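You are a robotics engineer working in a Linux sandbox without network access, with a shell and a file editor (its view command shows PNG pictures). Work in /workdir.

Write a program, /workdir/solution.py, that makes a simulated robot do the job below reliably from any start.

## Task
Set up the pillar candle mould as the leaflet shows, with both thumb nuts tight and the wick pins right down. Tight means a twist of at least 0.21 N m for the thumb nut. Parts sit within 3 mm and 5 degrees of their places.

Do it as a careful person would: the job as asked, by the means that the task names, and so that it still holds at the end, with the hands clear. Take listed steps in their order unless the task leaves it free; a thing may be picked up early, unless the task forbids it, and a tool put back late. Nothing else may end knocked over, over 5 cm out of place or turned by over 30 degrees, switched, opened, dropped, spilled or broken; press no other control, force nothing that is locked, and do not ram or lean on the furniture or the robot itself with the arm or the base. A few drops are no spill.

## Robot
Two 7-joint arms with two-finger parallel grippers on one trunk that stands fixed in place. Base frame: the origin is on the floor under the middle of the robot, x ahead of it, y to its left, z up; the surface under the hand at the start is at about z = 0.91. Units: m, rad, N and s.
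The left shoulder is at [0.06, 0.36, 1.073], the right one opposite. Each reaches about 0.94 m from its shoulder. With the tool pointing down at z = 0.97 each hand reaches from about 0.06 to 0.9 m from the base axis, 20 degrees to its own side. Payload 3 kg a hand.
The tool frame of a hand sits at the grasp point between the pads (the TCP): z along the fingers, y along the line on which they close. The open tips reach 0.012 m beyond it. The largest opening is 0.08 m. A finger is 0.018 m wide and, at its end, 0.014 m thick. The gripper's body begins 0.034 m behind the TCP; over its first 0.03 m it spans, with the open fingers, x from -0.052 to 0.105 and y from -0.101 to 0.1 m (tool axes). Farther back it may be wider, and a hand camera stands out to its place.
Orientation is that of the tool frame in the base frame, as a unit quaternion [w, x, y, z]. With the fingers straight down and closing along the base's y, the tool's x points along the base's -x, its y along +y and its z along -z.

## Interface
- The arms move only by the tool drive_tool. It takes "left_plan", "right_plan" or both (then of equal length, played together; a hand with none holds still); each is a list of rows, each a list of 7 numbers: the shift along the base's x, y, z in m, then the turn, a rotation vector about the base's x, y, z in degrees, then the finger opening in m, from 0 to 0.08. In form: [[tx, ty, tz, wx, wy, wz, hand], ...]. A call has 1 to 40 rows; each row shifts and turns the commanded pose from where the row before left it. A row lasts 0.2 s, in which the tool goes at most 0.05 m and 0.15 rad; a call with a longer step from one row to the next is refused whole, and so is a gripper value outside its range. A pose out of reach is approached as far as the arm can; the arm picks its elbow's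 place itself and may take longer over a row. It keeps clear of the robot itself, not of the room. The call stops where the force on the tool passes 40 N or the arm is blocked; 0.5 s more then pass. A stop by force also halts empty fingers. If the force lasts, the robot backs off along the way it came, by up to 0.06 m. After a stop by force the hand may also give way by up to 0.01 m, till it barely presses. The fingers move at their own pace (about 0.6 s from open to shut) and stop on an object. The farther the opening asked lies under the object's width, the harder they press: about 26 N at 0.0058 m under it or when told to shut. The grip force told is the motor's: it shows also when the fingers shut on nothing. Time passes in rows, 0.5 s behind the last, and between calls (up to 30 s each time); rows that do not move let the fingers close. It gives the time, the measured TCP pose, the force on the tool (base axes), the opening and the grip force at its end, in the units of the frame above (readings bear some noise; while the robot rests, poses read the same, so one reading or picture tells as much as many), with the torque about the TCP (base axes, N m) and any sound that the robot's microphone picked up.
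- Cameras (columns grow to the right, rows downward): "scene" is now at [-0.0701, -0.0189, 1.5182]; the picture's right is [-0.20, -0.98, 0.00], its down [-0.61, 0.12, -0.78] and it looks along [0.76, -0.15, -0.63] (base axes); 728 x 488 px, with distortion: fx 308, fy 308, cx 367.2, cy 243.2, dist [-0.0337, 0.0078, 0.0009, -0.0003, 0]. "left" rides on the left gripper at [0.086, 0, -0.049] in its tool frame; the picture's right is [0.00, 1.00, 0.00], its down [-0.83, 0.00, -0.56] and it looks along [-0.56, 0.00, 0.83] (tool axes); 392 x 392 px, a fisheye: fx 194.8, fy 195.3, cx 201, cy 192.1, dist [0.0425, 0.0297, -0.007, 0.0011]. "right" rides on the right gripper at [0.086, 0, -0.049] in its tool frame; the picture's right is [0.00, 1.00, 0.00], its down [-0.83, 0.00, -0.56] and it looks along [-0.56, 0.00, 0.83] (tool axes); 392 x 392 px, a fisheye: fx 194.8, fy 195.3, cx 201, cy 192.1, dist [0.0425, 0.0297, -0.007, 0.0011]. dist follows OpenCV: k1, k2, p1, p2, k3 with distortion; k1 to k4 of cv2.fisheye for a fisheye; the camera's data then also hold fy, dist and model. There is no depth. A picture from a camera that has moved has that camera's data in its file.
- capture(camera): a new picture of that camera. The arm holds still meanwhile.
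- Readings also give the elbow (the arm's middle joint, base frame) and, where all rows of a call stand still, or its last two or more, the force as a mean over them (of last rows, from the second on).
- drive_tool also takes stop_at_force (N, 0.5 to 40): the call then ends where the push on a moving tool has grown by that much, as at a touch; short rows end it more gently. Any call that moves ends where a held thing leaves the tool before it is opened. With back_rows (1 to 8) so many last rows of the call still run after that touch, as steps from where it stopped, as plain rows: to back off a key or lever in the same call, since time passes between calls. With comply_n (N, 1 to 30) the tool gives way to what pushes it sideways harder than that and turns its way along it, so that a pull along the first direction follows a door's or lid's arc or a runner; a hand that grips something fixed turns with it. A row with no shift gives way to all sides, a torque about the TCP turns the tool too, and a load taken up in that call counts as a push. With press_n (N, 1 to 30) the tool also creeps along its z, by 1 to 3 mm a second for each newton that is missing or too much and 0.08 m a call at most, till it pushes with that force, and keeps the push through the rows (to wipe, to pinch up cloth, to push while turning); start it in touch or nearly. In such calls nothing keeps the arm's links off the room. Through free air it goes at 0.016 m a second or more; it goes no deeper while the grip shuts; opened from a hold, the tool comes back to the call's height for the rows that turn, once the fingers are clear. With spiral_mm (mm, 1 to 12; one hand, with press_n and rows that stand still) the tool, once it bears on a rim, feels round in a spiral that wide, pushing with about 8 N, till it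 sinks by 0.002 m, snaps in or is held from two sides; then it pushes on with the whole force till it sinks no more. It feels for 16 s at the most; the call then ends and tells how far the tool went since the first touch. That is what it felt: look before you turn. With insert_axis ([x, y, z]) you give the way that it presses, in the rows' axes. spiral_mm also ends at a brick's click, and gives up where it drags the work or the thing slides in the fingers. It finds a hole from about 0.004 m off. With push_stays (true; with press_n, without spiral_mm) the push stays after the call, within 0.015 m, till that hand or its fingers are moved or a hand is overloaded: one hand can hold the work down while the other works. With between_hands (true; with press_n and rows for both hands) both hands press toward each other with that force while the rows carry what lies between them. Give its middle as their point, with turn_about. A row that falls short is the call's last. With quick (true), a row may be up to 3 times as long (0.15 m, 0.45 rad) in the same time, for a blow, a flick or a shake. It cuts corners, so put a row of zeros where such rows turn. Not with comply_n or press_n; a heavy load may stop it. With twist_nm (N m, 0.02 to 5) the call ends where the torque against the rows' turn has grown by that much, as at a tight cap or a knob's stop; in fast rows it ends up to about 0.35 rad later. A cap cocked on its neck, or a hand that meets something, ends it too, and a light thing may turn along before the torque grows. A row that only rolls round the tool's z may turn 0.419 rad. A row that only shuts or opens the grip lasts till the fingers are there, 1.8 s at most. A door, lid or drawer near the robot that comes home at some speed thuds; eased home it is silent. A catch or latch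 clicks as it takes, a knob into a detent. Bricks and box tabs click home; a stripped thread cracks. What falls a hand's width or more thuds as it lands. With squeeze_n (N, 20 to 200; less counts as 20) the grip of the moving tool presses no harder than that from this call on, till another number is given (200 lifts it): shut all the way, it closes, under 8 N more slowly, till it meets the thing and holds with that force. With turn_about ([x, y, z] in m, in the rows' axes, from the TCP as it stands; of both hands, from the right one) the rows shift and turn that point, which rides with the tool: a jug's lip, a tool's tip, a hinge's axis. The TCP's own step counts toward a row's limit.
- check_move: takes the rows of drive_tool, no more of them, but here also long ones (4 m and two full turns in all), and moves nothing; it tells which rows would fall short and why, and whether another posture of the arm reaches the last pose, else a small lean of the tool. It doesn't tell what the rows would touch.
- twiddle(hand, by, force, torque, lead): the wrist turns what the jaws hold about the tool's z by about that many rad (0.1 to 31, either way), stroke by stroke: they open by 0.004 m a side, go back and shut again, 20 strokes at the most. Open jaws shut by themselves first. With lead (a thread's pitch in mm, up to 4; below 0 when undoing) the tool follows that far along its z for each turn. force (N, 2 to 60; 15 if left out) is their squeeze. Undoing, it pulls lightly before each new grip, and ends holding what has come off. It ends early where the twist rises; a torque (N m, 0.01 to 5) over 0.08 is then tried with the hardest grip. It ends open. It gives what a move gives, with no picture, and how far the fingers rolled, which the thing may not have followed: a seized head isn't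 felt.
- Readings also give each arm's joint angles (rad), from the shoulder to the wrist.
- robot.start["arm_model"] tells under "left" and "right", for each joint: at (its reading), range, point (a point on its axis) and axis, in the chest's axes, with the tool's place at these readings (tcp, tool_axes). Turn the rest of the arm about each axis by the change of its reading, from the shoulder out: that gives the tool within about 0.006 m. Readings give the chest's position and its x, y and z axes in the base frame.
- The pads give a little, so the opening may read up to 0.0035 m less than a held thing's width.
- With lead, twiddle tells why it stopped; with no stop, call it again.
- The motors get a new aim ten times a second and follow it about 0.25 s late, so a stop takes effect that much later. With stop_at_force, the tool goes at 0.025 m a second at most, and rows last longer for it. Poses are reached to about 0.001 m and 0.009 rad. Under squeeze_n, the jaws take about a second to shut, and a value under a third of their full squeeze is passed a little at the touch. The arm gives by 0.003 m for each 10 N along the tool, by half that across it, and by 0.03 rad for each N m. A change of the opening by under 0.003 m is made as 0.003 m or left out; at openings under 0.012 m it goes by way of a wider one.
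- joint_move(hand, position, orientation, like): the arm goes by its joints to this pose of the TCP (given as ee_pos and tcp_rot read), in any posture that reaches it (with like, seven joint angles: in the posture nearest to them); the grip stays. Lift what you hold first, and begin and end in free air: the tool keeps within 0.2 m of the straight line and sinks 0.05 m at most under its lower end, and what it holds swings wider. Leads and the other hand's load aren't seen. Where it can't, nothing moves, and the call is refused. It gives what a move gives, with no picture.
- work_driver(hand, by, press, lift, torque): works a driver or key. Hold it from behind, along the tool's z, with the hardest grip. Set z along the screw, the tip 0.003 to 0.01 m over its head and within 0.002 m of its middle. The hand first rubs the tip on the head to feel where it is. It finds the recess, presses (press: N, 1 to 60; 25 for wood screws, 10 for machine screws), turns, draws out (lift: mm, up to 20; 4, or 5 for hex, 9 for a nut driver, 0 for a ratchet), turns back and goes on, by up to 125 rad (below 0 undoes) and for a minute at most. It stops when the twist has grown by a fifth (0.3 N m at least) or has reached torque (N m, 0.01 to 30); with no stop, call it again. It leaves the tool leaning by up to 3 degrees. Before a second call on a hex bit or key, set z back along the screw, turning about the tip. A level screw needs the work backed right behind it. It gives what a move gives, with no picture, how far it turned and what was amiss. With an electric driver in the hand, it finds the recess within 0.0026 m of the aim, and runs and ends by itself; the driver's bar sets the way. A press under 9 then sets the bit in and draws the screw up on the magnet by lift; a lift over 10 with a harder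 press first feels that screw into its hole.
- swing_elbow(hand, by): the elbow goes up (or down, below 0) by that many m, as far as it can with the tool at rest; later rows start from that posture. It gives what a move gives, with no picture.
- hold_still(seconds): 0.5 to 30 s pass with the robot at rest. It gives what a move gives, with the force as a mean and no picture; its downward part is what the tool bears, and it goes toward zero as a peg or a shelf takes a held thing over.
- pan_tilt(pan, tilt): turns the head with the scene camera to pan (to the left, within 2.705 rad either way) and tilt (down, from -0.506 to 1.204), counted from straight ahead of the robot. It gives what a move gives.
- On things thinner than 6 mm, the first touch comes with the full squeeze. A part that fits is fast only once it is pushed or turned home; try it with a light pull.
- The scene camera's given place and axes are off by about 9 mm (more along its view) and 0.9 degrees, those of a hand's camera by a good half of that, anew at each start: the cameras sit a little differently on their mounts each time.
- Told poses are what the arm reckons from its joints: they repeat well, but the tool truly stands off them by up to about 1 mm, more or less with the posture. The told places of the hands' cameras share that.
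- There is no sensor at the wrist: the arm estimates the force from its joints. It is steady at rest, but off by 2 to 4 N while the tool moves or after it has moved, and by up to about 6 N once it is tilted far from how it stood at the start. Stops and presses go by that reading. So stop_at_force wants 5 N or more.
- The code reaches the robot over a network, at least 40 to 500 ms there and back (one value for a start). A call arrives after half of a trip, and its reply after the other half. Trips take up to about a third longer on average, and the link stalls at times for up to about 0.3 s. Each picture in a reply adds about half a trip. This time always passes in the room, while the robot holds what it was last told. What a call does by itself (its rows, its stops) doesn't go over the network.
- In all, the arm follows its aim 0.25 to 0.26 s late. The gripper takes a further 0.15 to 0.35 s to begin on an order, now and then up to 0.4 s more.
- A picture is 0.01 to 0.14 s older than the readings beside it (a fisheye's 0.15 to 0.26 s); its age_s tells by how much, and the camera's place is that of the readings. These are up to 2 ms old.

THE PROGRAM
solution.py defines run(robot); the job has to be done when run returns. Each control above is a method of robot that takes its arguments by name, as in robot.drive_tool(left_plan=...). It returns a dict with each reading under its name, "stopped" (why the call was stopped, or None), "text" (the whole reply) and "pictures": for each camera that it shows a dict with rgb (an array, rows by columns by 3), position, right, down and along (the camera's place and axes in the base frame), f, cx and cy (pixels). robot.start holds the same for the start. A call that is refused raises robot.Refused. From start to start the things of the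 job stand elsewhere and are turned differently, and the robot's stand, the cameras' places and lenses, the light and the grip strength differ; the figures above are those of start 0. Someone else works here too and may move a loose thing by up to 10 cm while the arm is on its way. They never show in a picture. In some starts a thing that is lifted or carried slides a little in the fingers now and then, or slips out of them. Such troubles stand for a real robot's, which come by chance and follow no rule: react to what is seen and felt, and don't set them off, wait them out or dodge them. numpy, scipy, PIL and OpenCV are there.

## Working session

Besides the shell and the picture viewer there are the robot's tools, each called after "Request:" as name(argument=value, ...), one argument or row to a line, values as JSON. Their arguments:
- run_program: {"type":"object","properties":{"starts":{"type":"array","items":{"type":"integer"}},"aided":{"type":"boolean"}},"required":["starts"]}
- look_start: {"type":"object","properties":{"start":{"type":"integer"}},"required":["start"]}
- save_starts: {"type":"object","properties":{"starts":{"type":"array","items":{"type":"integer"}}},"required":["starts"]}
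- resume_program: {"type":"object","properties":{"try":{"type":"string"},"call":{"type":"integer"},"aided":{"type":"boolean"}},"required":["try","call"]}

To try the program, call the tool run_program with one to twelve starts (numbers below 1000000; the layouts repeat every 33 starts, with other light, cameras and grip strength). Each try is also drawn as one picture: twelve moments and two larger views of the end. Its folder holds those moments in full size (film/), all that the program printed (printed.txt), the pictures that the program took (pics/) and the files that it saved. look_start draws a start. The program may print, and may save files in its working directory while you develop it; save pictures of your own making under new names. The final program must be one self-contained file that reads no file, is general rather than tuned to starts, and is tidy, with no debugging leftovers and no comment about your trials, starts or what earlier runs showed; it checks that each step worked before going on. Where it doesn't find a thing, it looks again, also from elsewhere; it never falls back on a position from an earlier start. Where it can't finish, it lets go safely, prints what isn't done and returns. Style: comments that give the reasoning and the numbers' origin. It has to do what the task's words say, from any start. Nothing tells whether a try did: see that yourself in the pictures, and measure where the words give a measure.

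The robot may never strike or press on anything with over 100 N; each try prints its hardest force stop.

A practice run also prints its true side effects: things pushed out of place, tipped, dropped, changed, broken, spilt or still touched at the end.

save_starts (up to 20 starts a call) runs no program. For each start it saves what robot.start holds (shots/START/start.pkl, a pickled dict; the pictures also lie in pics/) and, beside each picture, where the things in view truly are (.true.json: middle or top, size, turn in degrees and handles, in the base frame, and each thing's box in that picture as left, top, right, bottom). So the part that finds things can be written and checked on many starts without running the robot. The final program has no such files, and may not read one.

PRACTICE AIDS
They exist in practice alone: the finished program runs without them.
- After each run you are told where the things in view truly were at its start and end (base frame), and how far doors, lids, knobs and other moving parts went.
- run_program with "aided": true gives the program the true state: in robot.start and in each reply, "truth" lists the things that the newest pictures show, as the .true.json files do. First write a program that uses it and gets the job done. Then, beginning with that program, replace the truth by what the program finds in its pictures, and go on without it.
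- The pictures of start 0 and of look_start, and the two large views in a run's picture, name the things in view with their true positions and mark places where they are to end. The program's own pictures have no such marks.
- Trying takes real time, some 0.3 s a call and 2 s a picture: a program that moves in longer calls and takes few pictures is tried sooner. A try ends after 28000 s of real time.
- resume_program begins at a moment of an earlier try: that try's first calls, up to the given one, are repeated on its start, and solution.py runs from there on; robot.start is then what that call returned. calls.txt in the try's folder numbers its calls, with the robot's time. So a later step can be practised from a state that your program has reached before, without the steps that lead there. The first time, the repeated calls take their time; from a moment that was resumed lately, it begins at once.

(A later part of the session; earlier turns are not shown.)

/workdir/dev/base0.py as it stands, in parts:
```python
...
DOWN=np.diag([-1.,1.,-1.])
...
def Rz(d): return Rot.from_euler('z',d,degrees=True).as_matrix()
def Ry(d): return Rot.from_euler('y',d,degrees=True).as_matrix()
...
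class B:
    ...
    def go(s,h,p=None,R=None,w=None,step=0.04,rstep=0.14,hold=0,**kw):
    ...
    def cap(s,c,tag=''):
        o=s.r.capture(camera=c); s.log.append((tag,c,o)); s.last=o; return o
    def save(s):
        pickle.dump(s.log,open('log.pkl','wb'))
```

View /workdir/view/a.png

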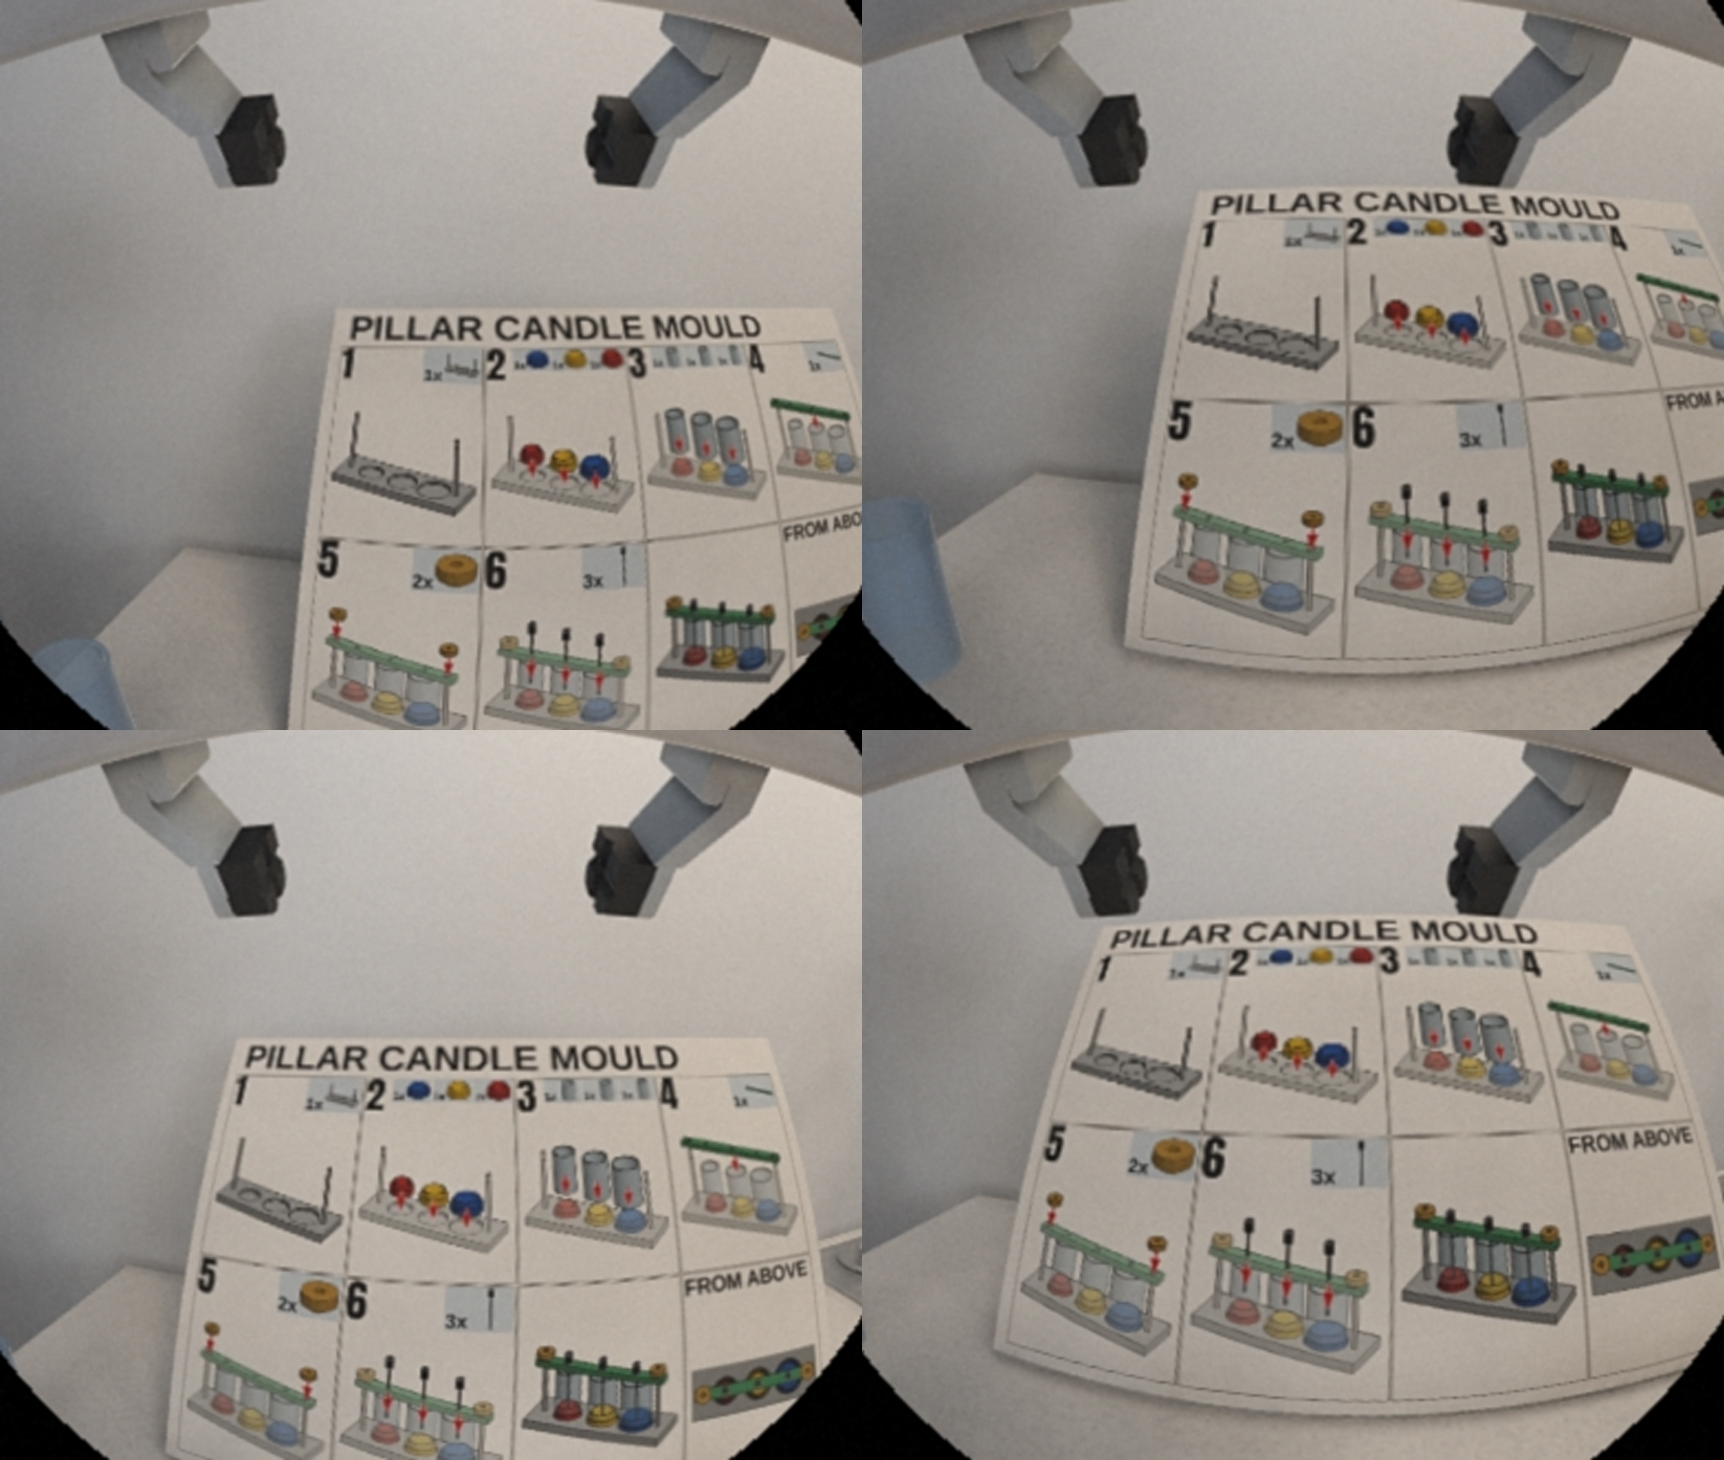

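View /workdir/view/a2.png

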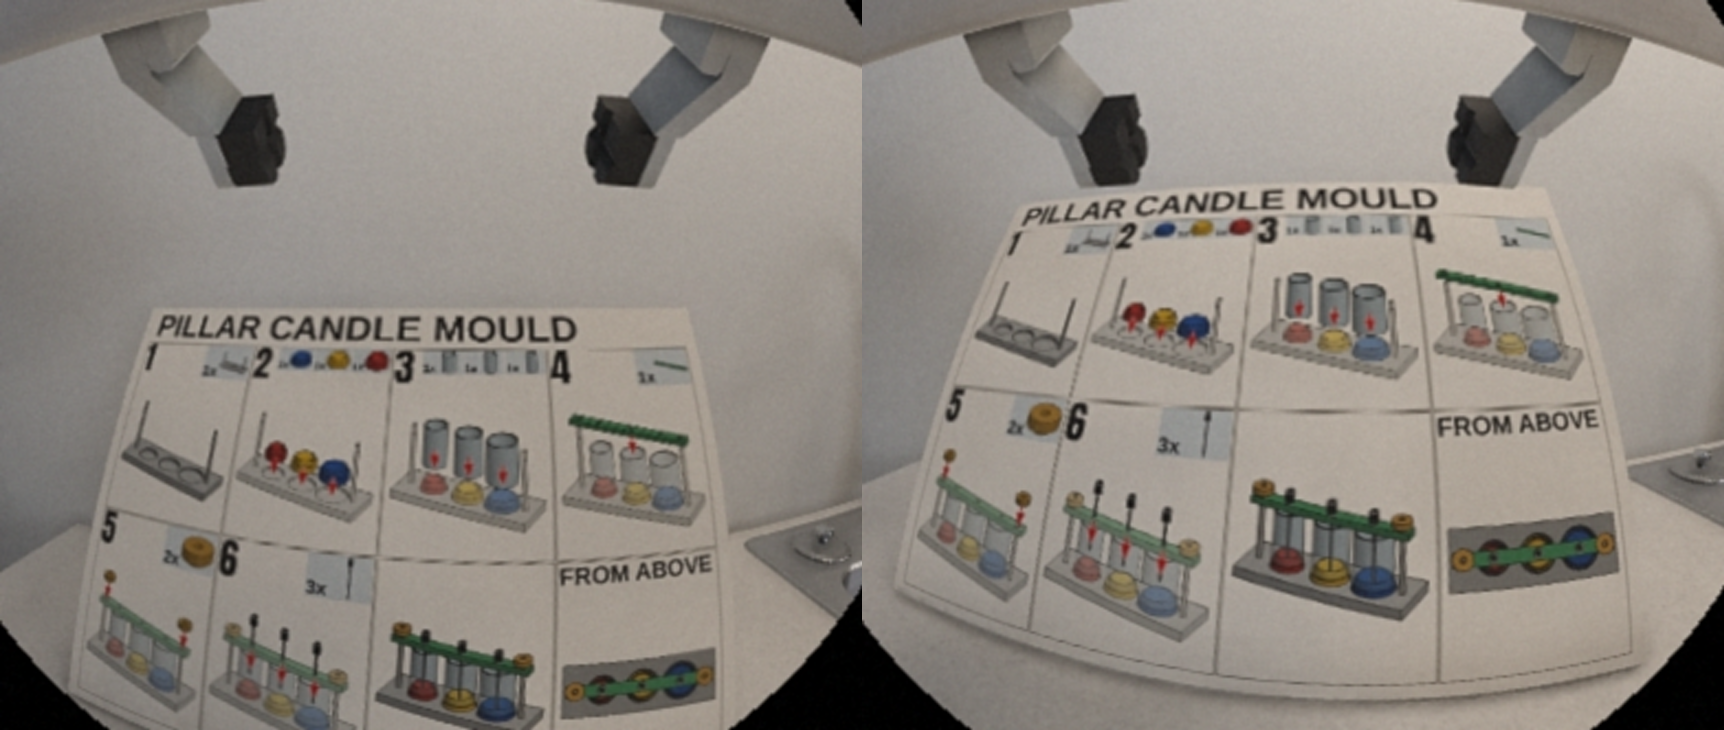

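View /workdir/view/b.png

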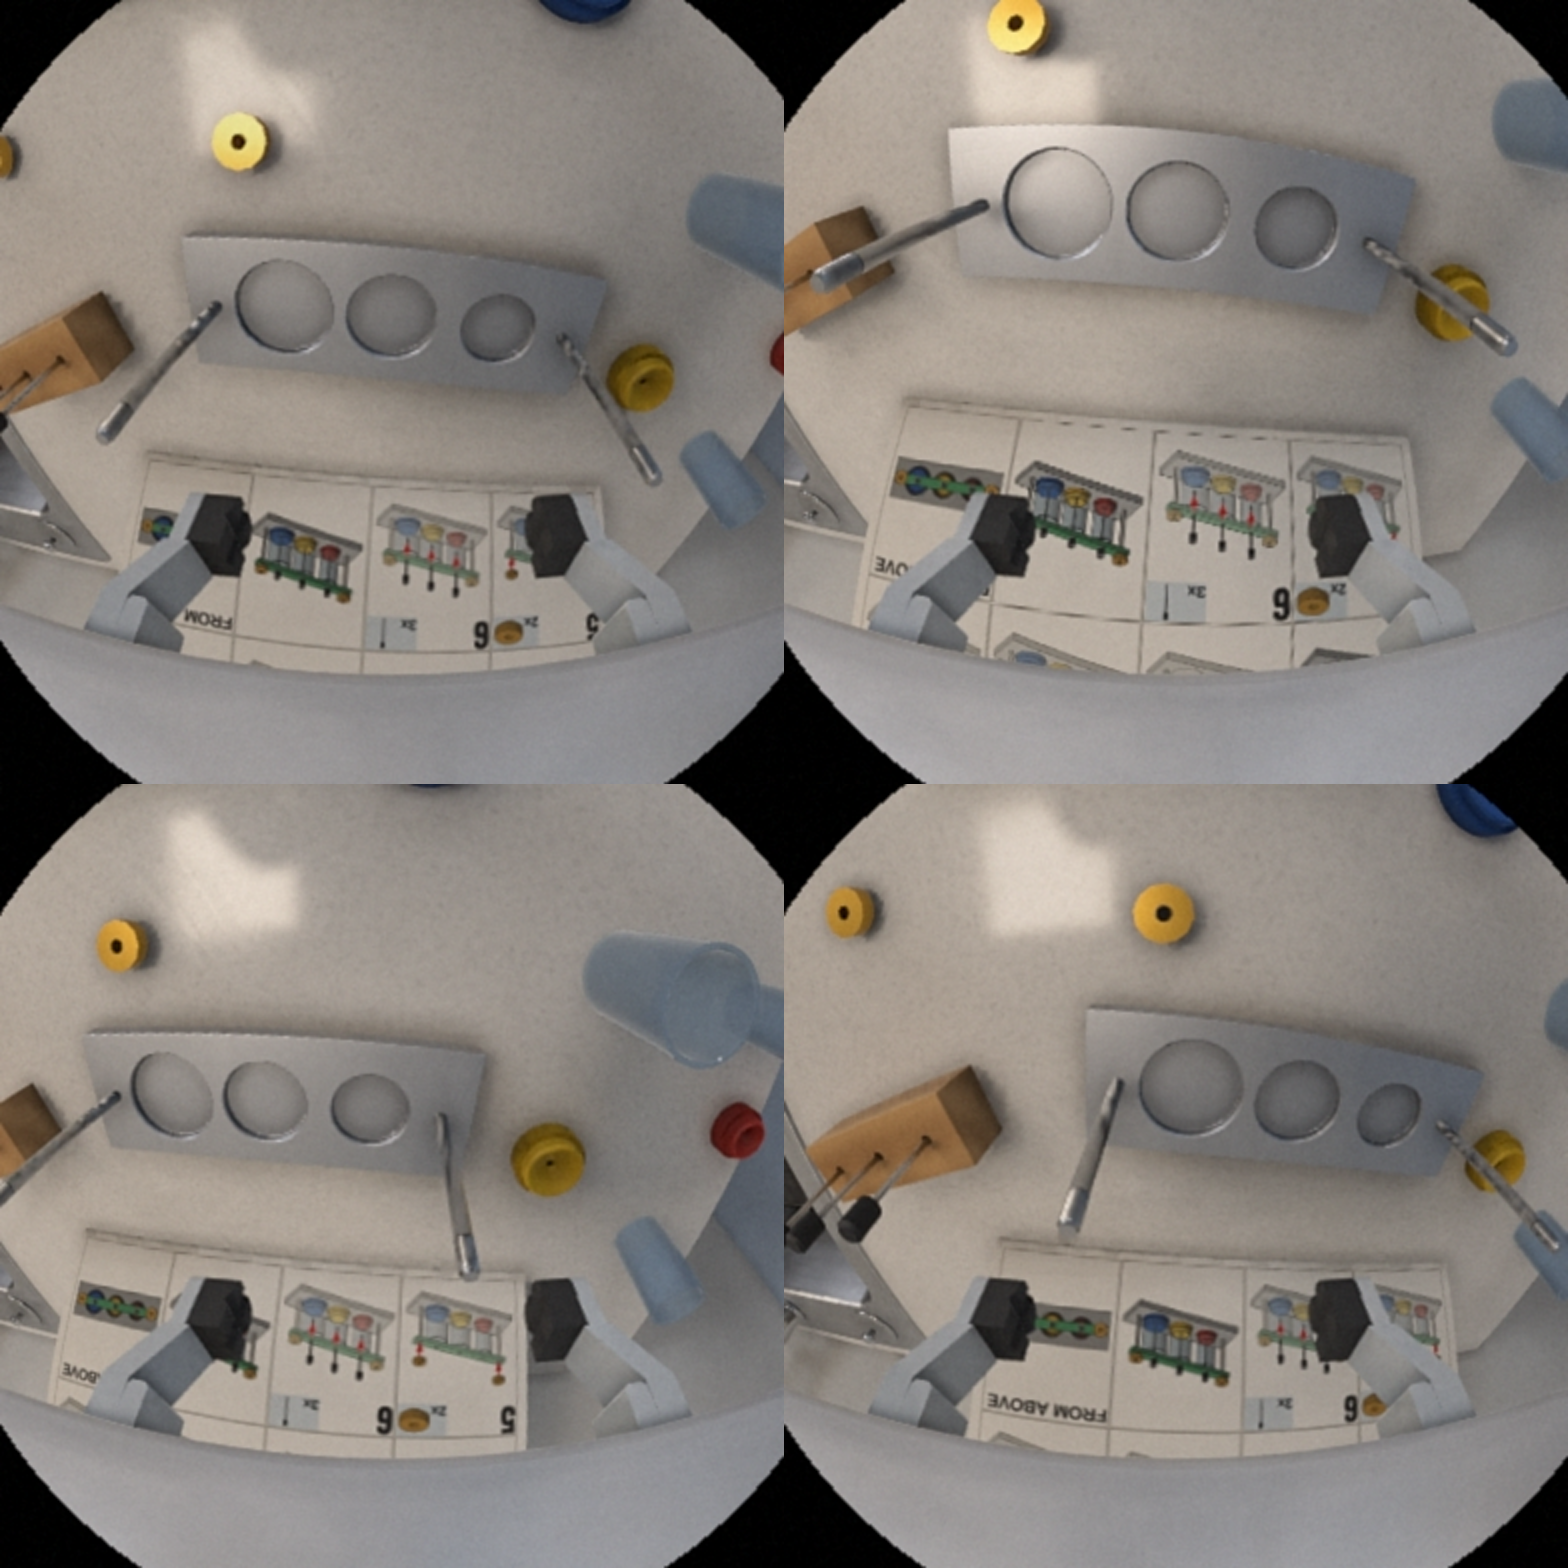

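View /workdir/view/c.png

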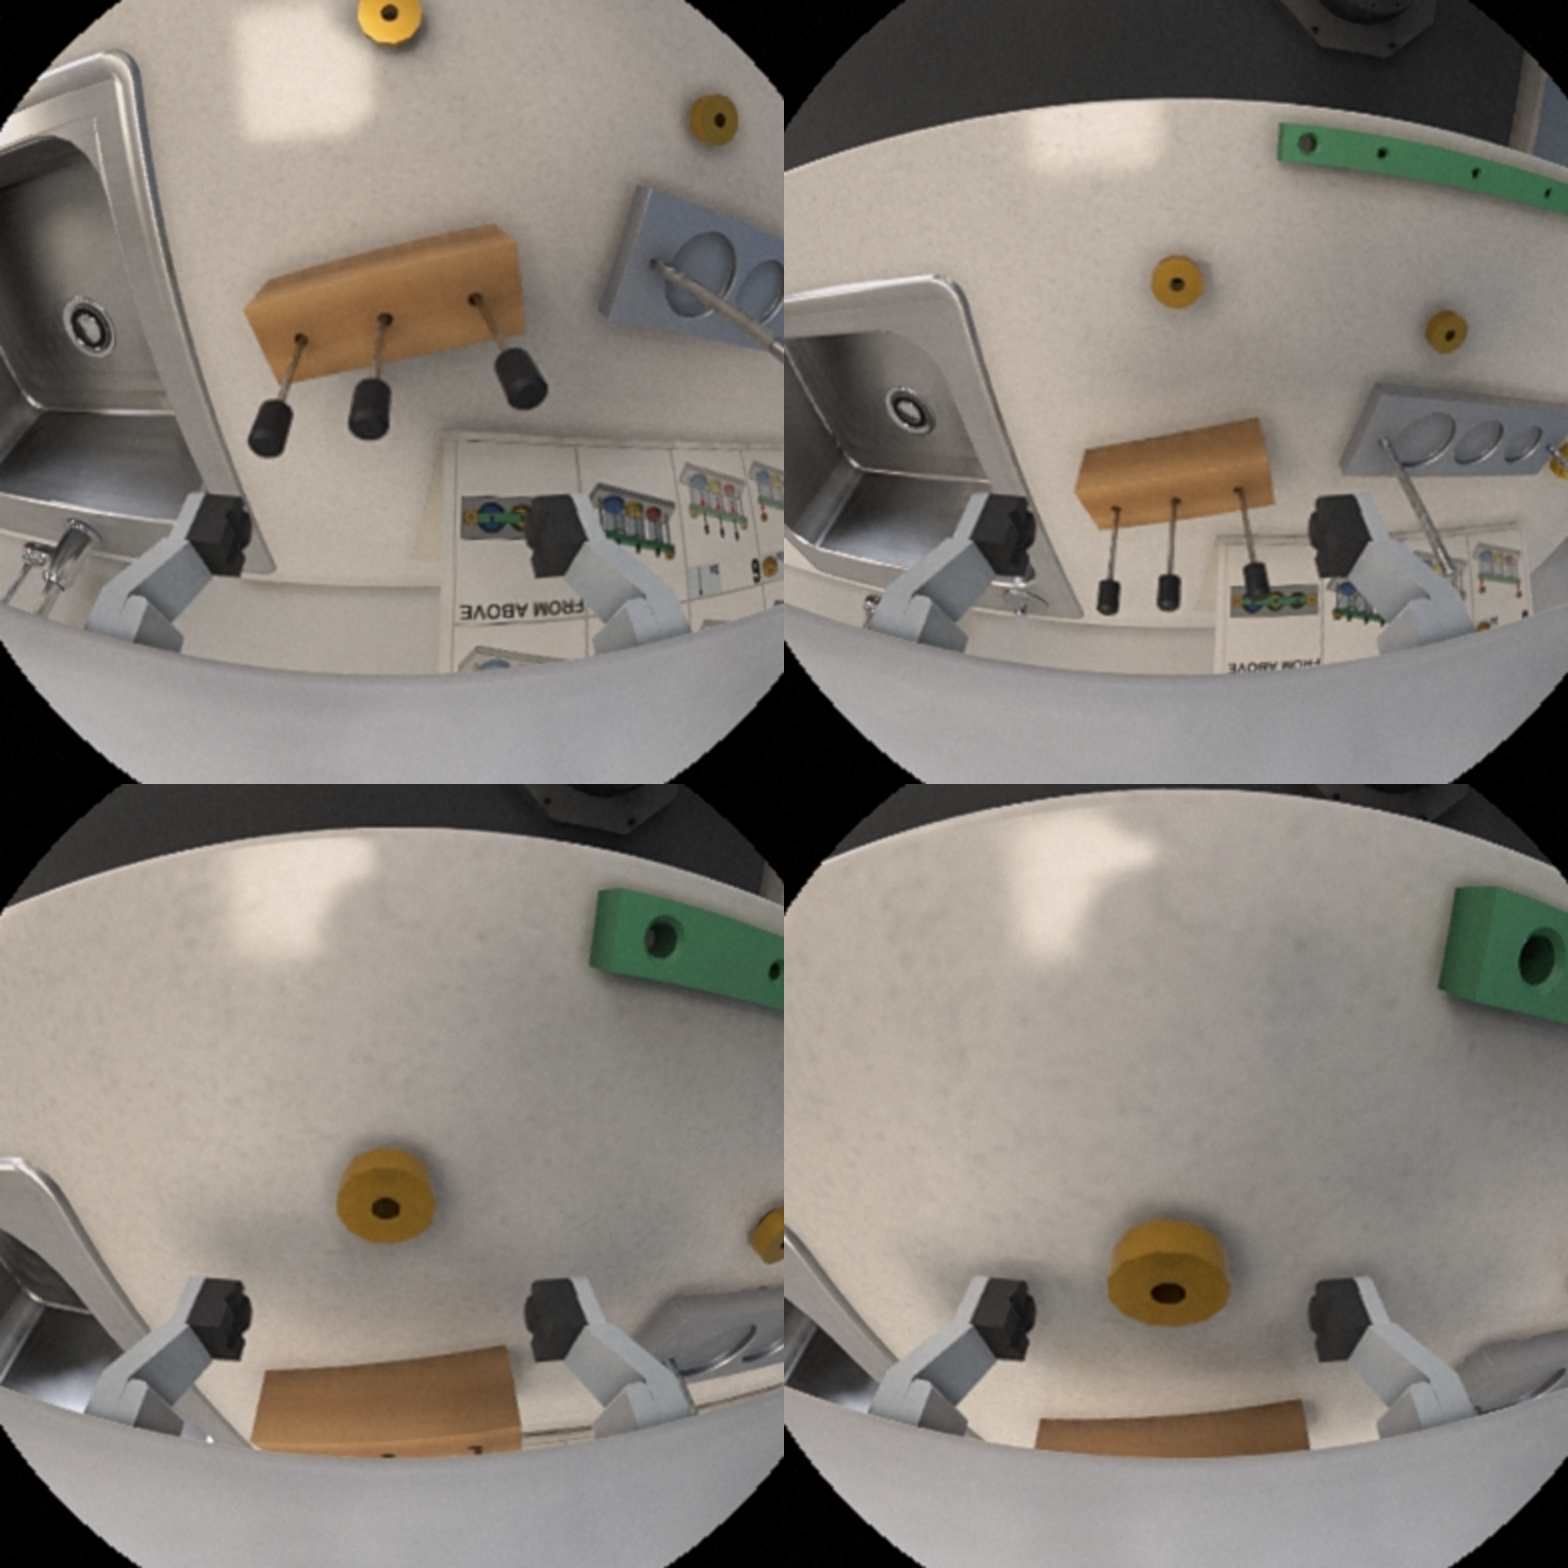

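View /workdir/view/d.png

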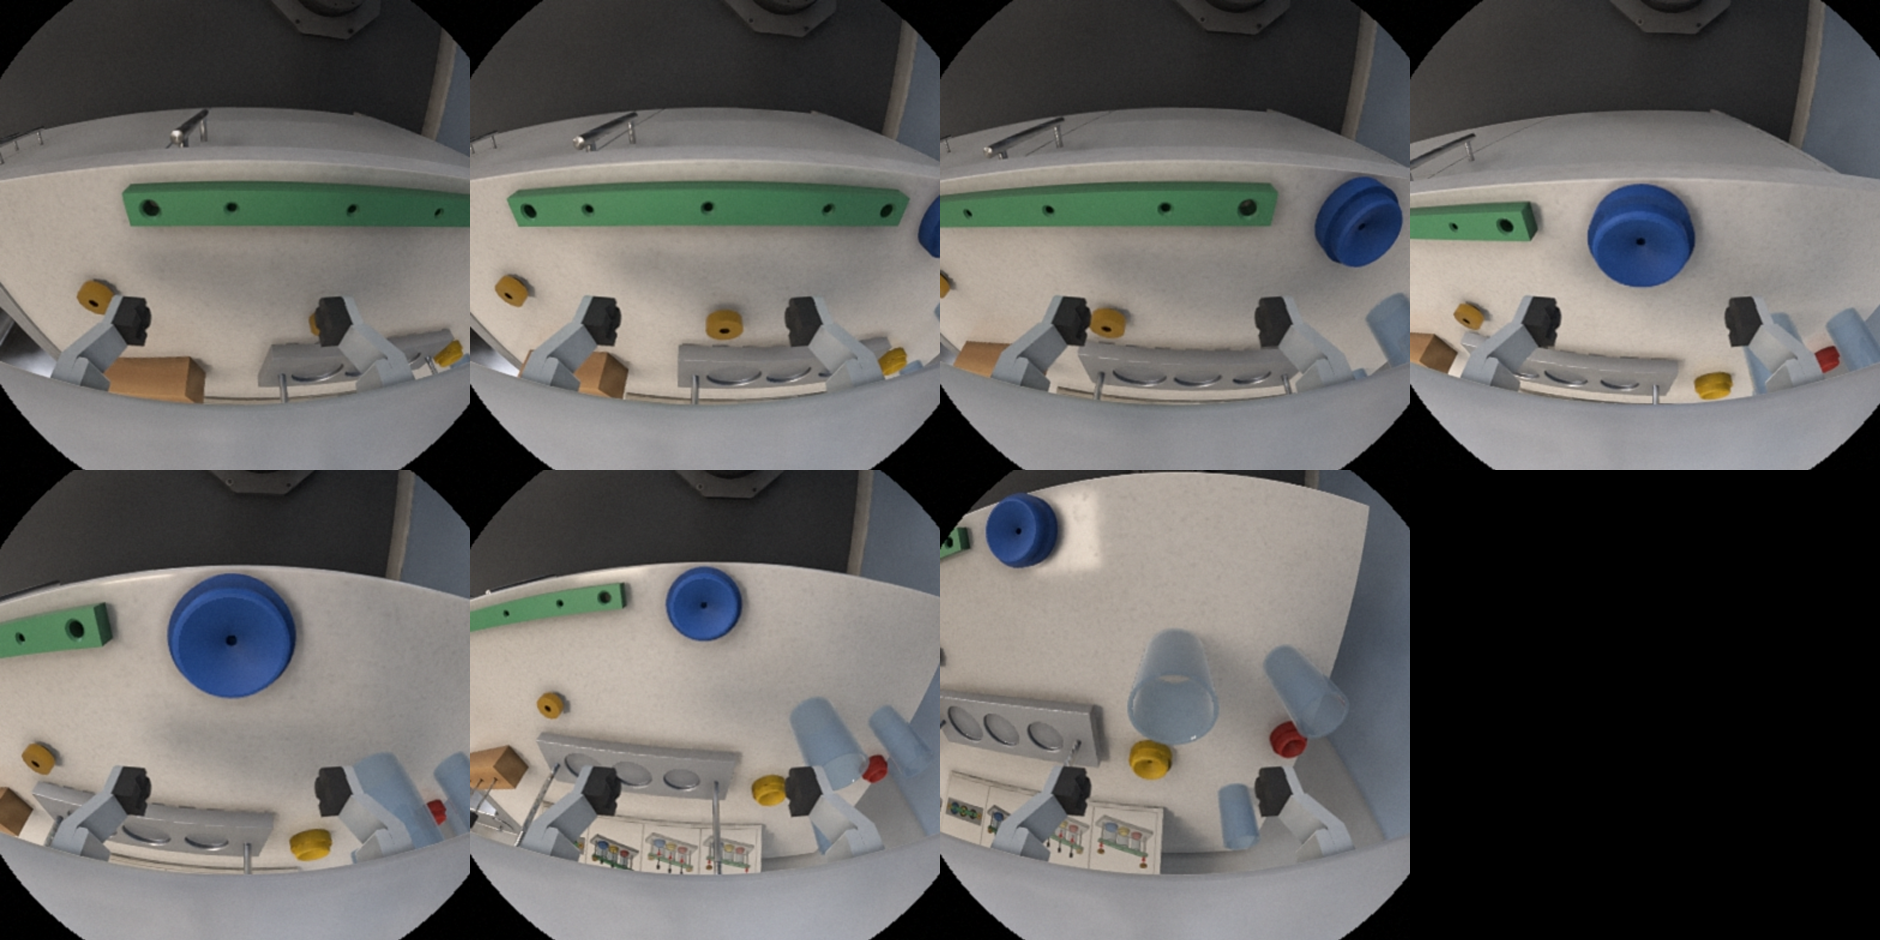

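```bash
cd /workdir; cat > dev/ex2.py <<'E'
def run(robot):
    b=B(robot)
    b.go('left',[0.5,0.3,1.25])
    robot.pan_tilt(pan=0.0,tilt=0.35)
    # the right hand in front of the head camera
    for yaw in (0,90,-90,-45,45):
        o=robot.check_move(right_plan=[[*map(float,np.array([0.36,-0.03,1.28])-b.p['right']),*map(float,np.degrees(Rot.from_matrix(Rz(yaw)@DOWN@b.R['right'].T).as_rotvec())),0.08]])
        print(o)
        b.go('right',[0.36,-0.03,1.28],Rz(yaw)@DOWN); b.cap('scene','hand'); b.log[-1]+=(b.go('right'),)
    b.go('right',[0.6,-0.2,1.2],DOWN)
    c=np.array([0.707,-0.177,0.93])
    for yaw,tilt,d,h in [(0,0,0.02,1.08),(45,0,0.02,1.08),(84,0,0.02,1.08),(84,0,0.09,1.08),(84,0,-0.04,1.08),(120,0,0.02,1.08),(-45,0,0.02,1.08),(-96,0,0.02,1.08),(-96,0,0.09,1.08),(-96,0,-0.04,1.08),(0,-25,0.0,1.08),(0,20,0.02,1.12),(0,0,-0.09,1.0),(0,-40,-0.06,1.0),(0,-40,-0.06,1.06),(0,0,0.02,1.16)]:
        R=Rz(yaw)@Ry(tilt)@DOWN
        p=c+Rz(yaw)@np.array([d,0,0]); p[2]=h
        if yaw==-45: b.go('right',None,Rz(40)@DOWN)
        if h<1.07: b.go('right',[p[0],p[1],1.08],R)
        o=b.go('right',p,R,hold=1); print(o['right_joint angles']); b.cap('right','plate'); b.log[-1]+=(o,)
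        if h<1.07: b.go('right',[p[0],p[1],1.08],R)
    for p,tilt in [((0.68,-0.44,1.03),-45),((0.68,-0.44,1.08),-45),((0.66,-0.44,0.99),-45),((0.56,-0.44,0.99),-45),((0.56,-0.44,0.93),-45),((0.49,-0.44,0.99),-45),((0.49,-0.082,0.99),-45),((0.49,-0.082,0.94),-45),((0.49,-0.082,0.94),-60),((0.48,-0.082,1.0),-45),((0.57,0.03,1.0),-45)]:
        o=b.go('right',p,Ry(tilt)@DOWN,hold=1); b.cap('right','side'); b.log[-1]+=(o,)
    b.save()
E
cat dev/base0.py dev/ex2.py > solution.py
```

```text
(no output)
```

Request:
run_program(
  starts=[0],
  aided=true,
)

```text
start 0: the program ran to its end; ended at 97 s after 84 calls; force stops 0; side effects: none; picture: runs/004_start0/film.png
truly, at the start (base frame, m): mould plate middle [0.707, -0.177, 0.978], turned -96.0 degrees; red silicone cone middle [0.725, 0.17, 0.922], turned 115.0 degrees; narrow mould tube middle [0.634, 0.141, 0.95], turned 48.0 degrees; yellow silicone cone middle [0.754, 0.007, 0.922], turned 139.0 degrees; medium mould tube middle [0.842, 0.121, 0.95], turned 163.0 degrees; blue silicone cone middle [0.509, -0.082, 0.922], turned -25.0 degrees; wide mould tube middle [0.629, 0.037, 0.95], turned 69.0 degrees; clamp bar middle [0.499, -0.267, 0.916], turned -90.0 degrees; wick pin middle [0.715, -0.397, 0.977], turned 14.0 degrees; wick pin middle [0.727, -0.445, 0.977], turned 14.0 degrees; wick pin middle [0.737, -0.486, 0.977], turned 14.0 degrees; thumb nut middle [0.605, -0.255, 0.917], turned 113.0 degrees; thumb nut middle [0.578, -0.441, 0.917], turned 129.0 degrees; pin holder middle [0.726, -0.443, 0.932], turned -76.0 degrees
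truly, at the end (base frame, m): mould plate middle [0.707, -0.177, 0.978], turned -96.0 degrees; red silicone cone middle [0.725, 0.17, 0.922], turned 115.0 degrees; narrow mould tube middle [0.634, 0.141, 0.95], turned 48.0 degrees; yellow silicone cone middle [0.754, 0.007, 0.922], turned 139.0 degrees; medium mould tube middle [0.842, 0.121, 0.95], turned 163.0 degrees; blue silicone cone middle [0.509, -0.082, 0.922], turned -25.0 degrees; wide mould tube middle [0.629, 0.037, 0.95], turned 69.0 degrees; clamp bar middle [0.499, -0.267, 0.916], turned -90.0 degrees; wick pin middle [0.715, -0.397, 0.977], turned 14.0 degrees; wick pin middle [0.727, -0.445, 0.977], turned 14.0 degrees; wick pin middle [0.737, -0.486, 0.977], turned 14.0 degrees; thumb nut middle [0.605, -0.255, 0.917], turned 113.0 degrees; thumb nut middle [0.578, -0.441, 0.917], turned 129.0 degrees; pin holder middle [0.726, -0.443, 0.932], turned -76.0 degrees; leaflet middle [0.952, -0.203, 1.043], turned -96.0 degrees
 t 68.7 []
right go [ 0.647 -0.177  1.   ] -> [0.6457, -0.1774, 0.9981] [0.361, 0.002, 0.933, -0.001] F [-0.6, 0.4, 2.0] w 0.08 0.0 stop None t 70.2 []
[-0.129, 0.168, 0.354, 2.225, -1.435, 0.195, 1.56]
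right go [ 0.647 -0.177  1.08 ] -> [0.6452, -0.1766, 1.0774] [0.36, 0.001, 0.933, 0.0] F [-1.2, 0.7, -0.7] w 0.08 0.1 stop None t 72.0 []
right go [ 0.647 -0.177  1.08 ] -> [0.6456, -0.1765, 1.0782] [0.361, 0.002, 0.933, -0.001] F [-1.0, 0.6, -0.5] w 0.08 0.1 stop None t 72.8 []
right go [ 0.647 -0.177  1.06 ] -> [0.6455, -0.1766, 1.0584] [0.361, 0.002, 0.933, -0.001] F [-2.1, 1.3, 1.1] w 0.08 0.1 stop None t 74.0 []
[-0.161, 0.038, 0.403, 2.272, -1.021, 0.206, 1.185]
right go [ 0.647 -0.177  1.08 ] -> [0.6458, -0.1773, 1.0775] [0.36, 0.001, 0.933, 0.0] F [-1.3, 0.8, 0.7] w 0.08 0.0 stop None t 75.2 []
right go [ 0.727 -0.177  1.16 ] -> [0.7256, -0.1768, 1.1579] [0.022, 0.0, 1.0, 0.001] F [-0.7, 0.0, 0.6] w 0.08 0.0 stop None t 77.1 []
[-0.096, 0.452, 0.497, 1.286, -0.227, 1.414, 0.386]
right go [ 0.68 -0.44  1.03] -> [0.6781, -0.4395, 1.0287] [0.402, 0.001, 0.916, 0.0] F [-1.9, -0.1, 1.4] w 0.08 0.1 stop None t 80.2 []
right go [ 0.68 -0.44  1.08] -> [0.6785, -0.4399, 1.0791] [0.402, 0.001, 0.916, 0.0] F [-1.6, 0.4, 1.3] w 0.08 0.1 stop None t 81.8 []
right go [ 0.66 -0.44  0.99] -> [0.6584, -0.4399, 0.988] [0.402, 0.001, 0.916, 0.0] F [-1.5, 1.2, 1.5] w 0.08 0.0 stop None t 83.6 []
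right go [ 0.56 -0.44  0.99] -> [0.5583, -0.4398, 0.9881] [0.402, 0.001, 0.916, 0.0] F [0.3, 2.3, 1.5] w 0.08 0.1 stop None t 85.4 []
right go [ 0.56 -0.44  0.93] -> [0.5586, -0.4409, 0.9302] [0.396, 0.0, 0.918, 0.001] F [-2.6, 0.9, 2.2] w 0.08 0.0 stop None t 87.8 []
right go [ 0.49 -0.44  0.99] -> [0.5586, -0.441, 0.9303] [0.396, 0.0, 0.918, 0.001] F [-2.9, 0.9, 2.2] w 0.08 0.1 stop None t 89.0 []
right go [ 0.49  -0.082  0.99 ] -> [0.5595, -0.4264, 0.9314] [0.392, 0.0, 0.92, 0.001] F [-1.4, -0.4, 2.9] w 0.08 0.1 stop None t 90.2 []
right go [ 0.49  -0.082  0.94 ] -> [0.5594, -0.4265, 0.9283] [0.387, -0.004, 0.922, 0.002] F [-2.5, 0.8, 1.5] w 0.08 0.2 stop None t 91.4 []
right go [ 0.49  -0.082  0.94 ] -> [0.5593, -0.4269, 0.9293] [0.387, -0.004, 0.922, 0.003] F [-1.6, 0.5, 0.4] w 0.08 0.0 stop None t 92.6 []
right go [ 0.48  -0.082  1.   ] -> [0.5497, -0.4273, 0.9892] [0.268, 0.0, 0.963, 0.004] F [-0.2, 1.1, 0.6] w 0.08 0.0 stop None t 95.1 []
right go [0.57 0.03 1.  ] -> [0.6393, -0.3151, 0.9894] [0.268, 0.0, 0.963, 0.005] F [-1.3, -0.4, 1.0] w 0.08 0.0 stop None t 97.1 []
```

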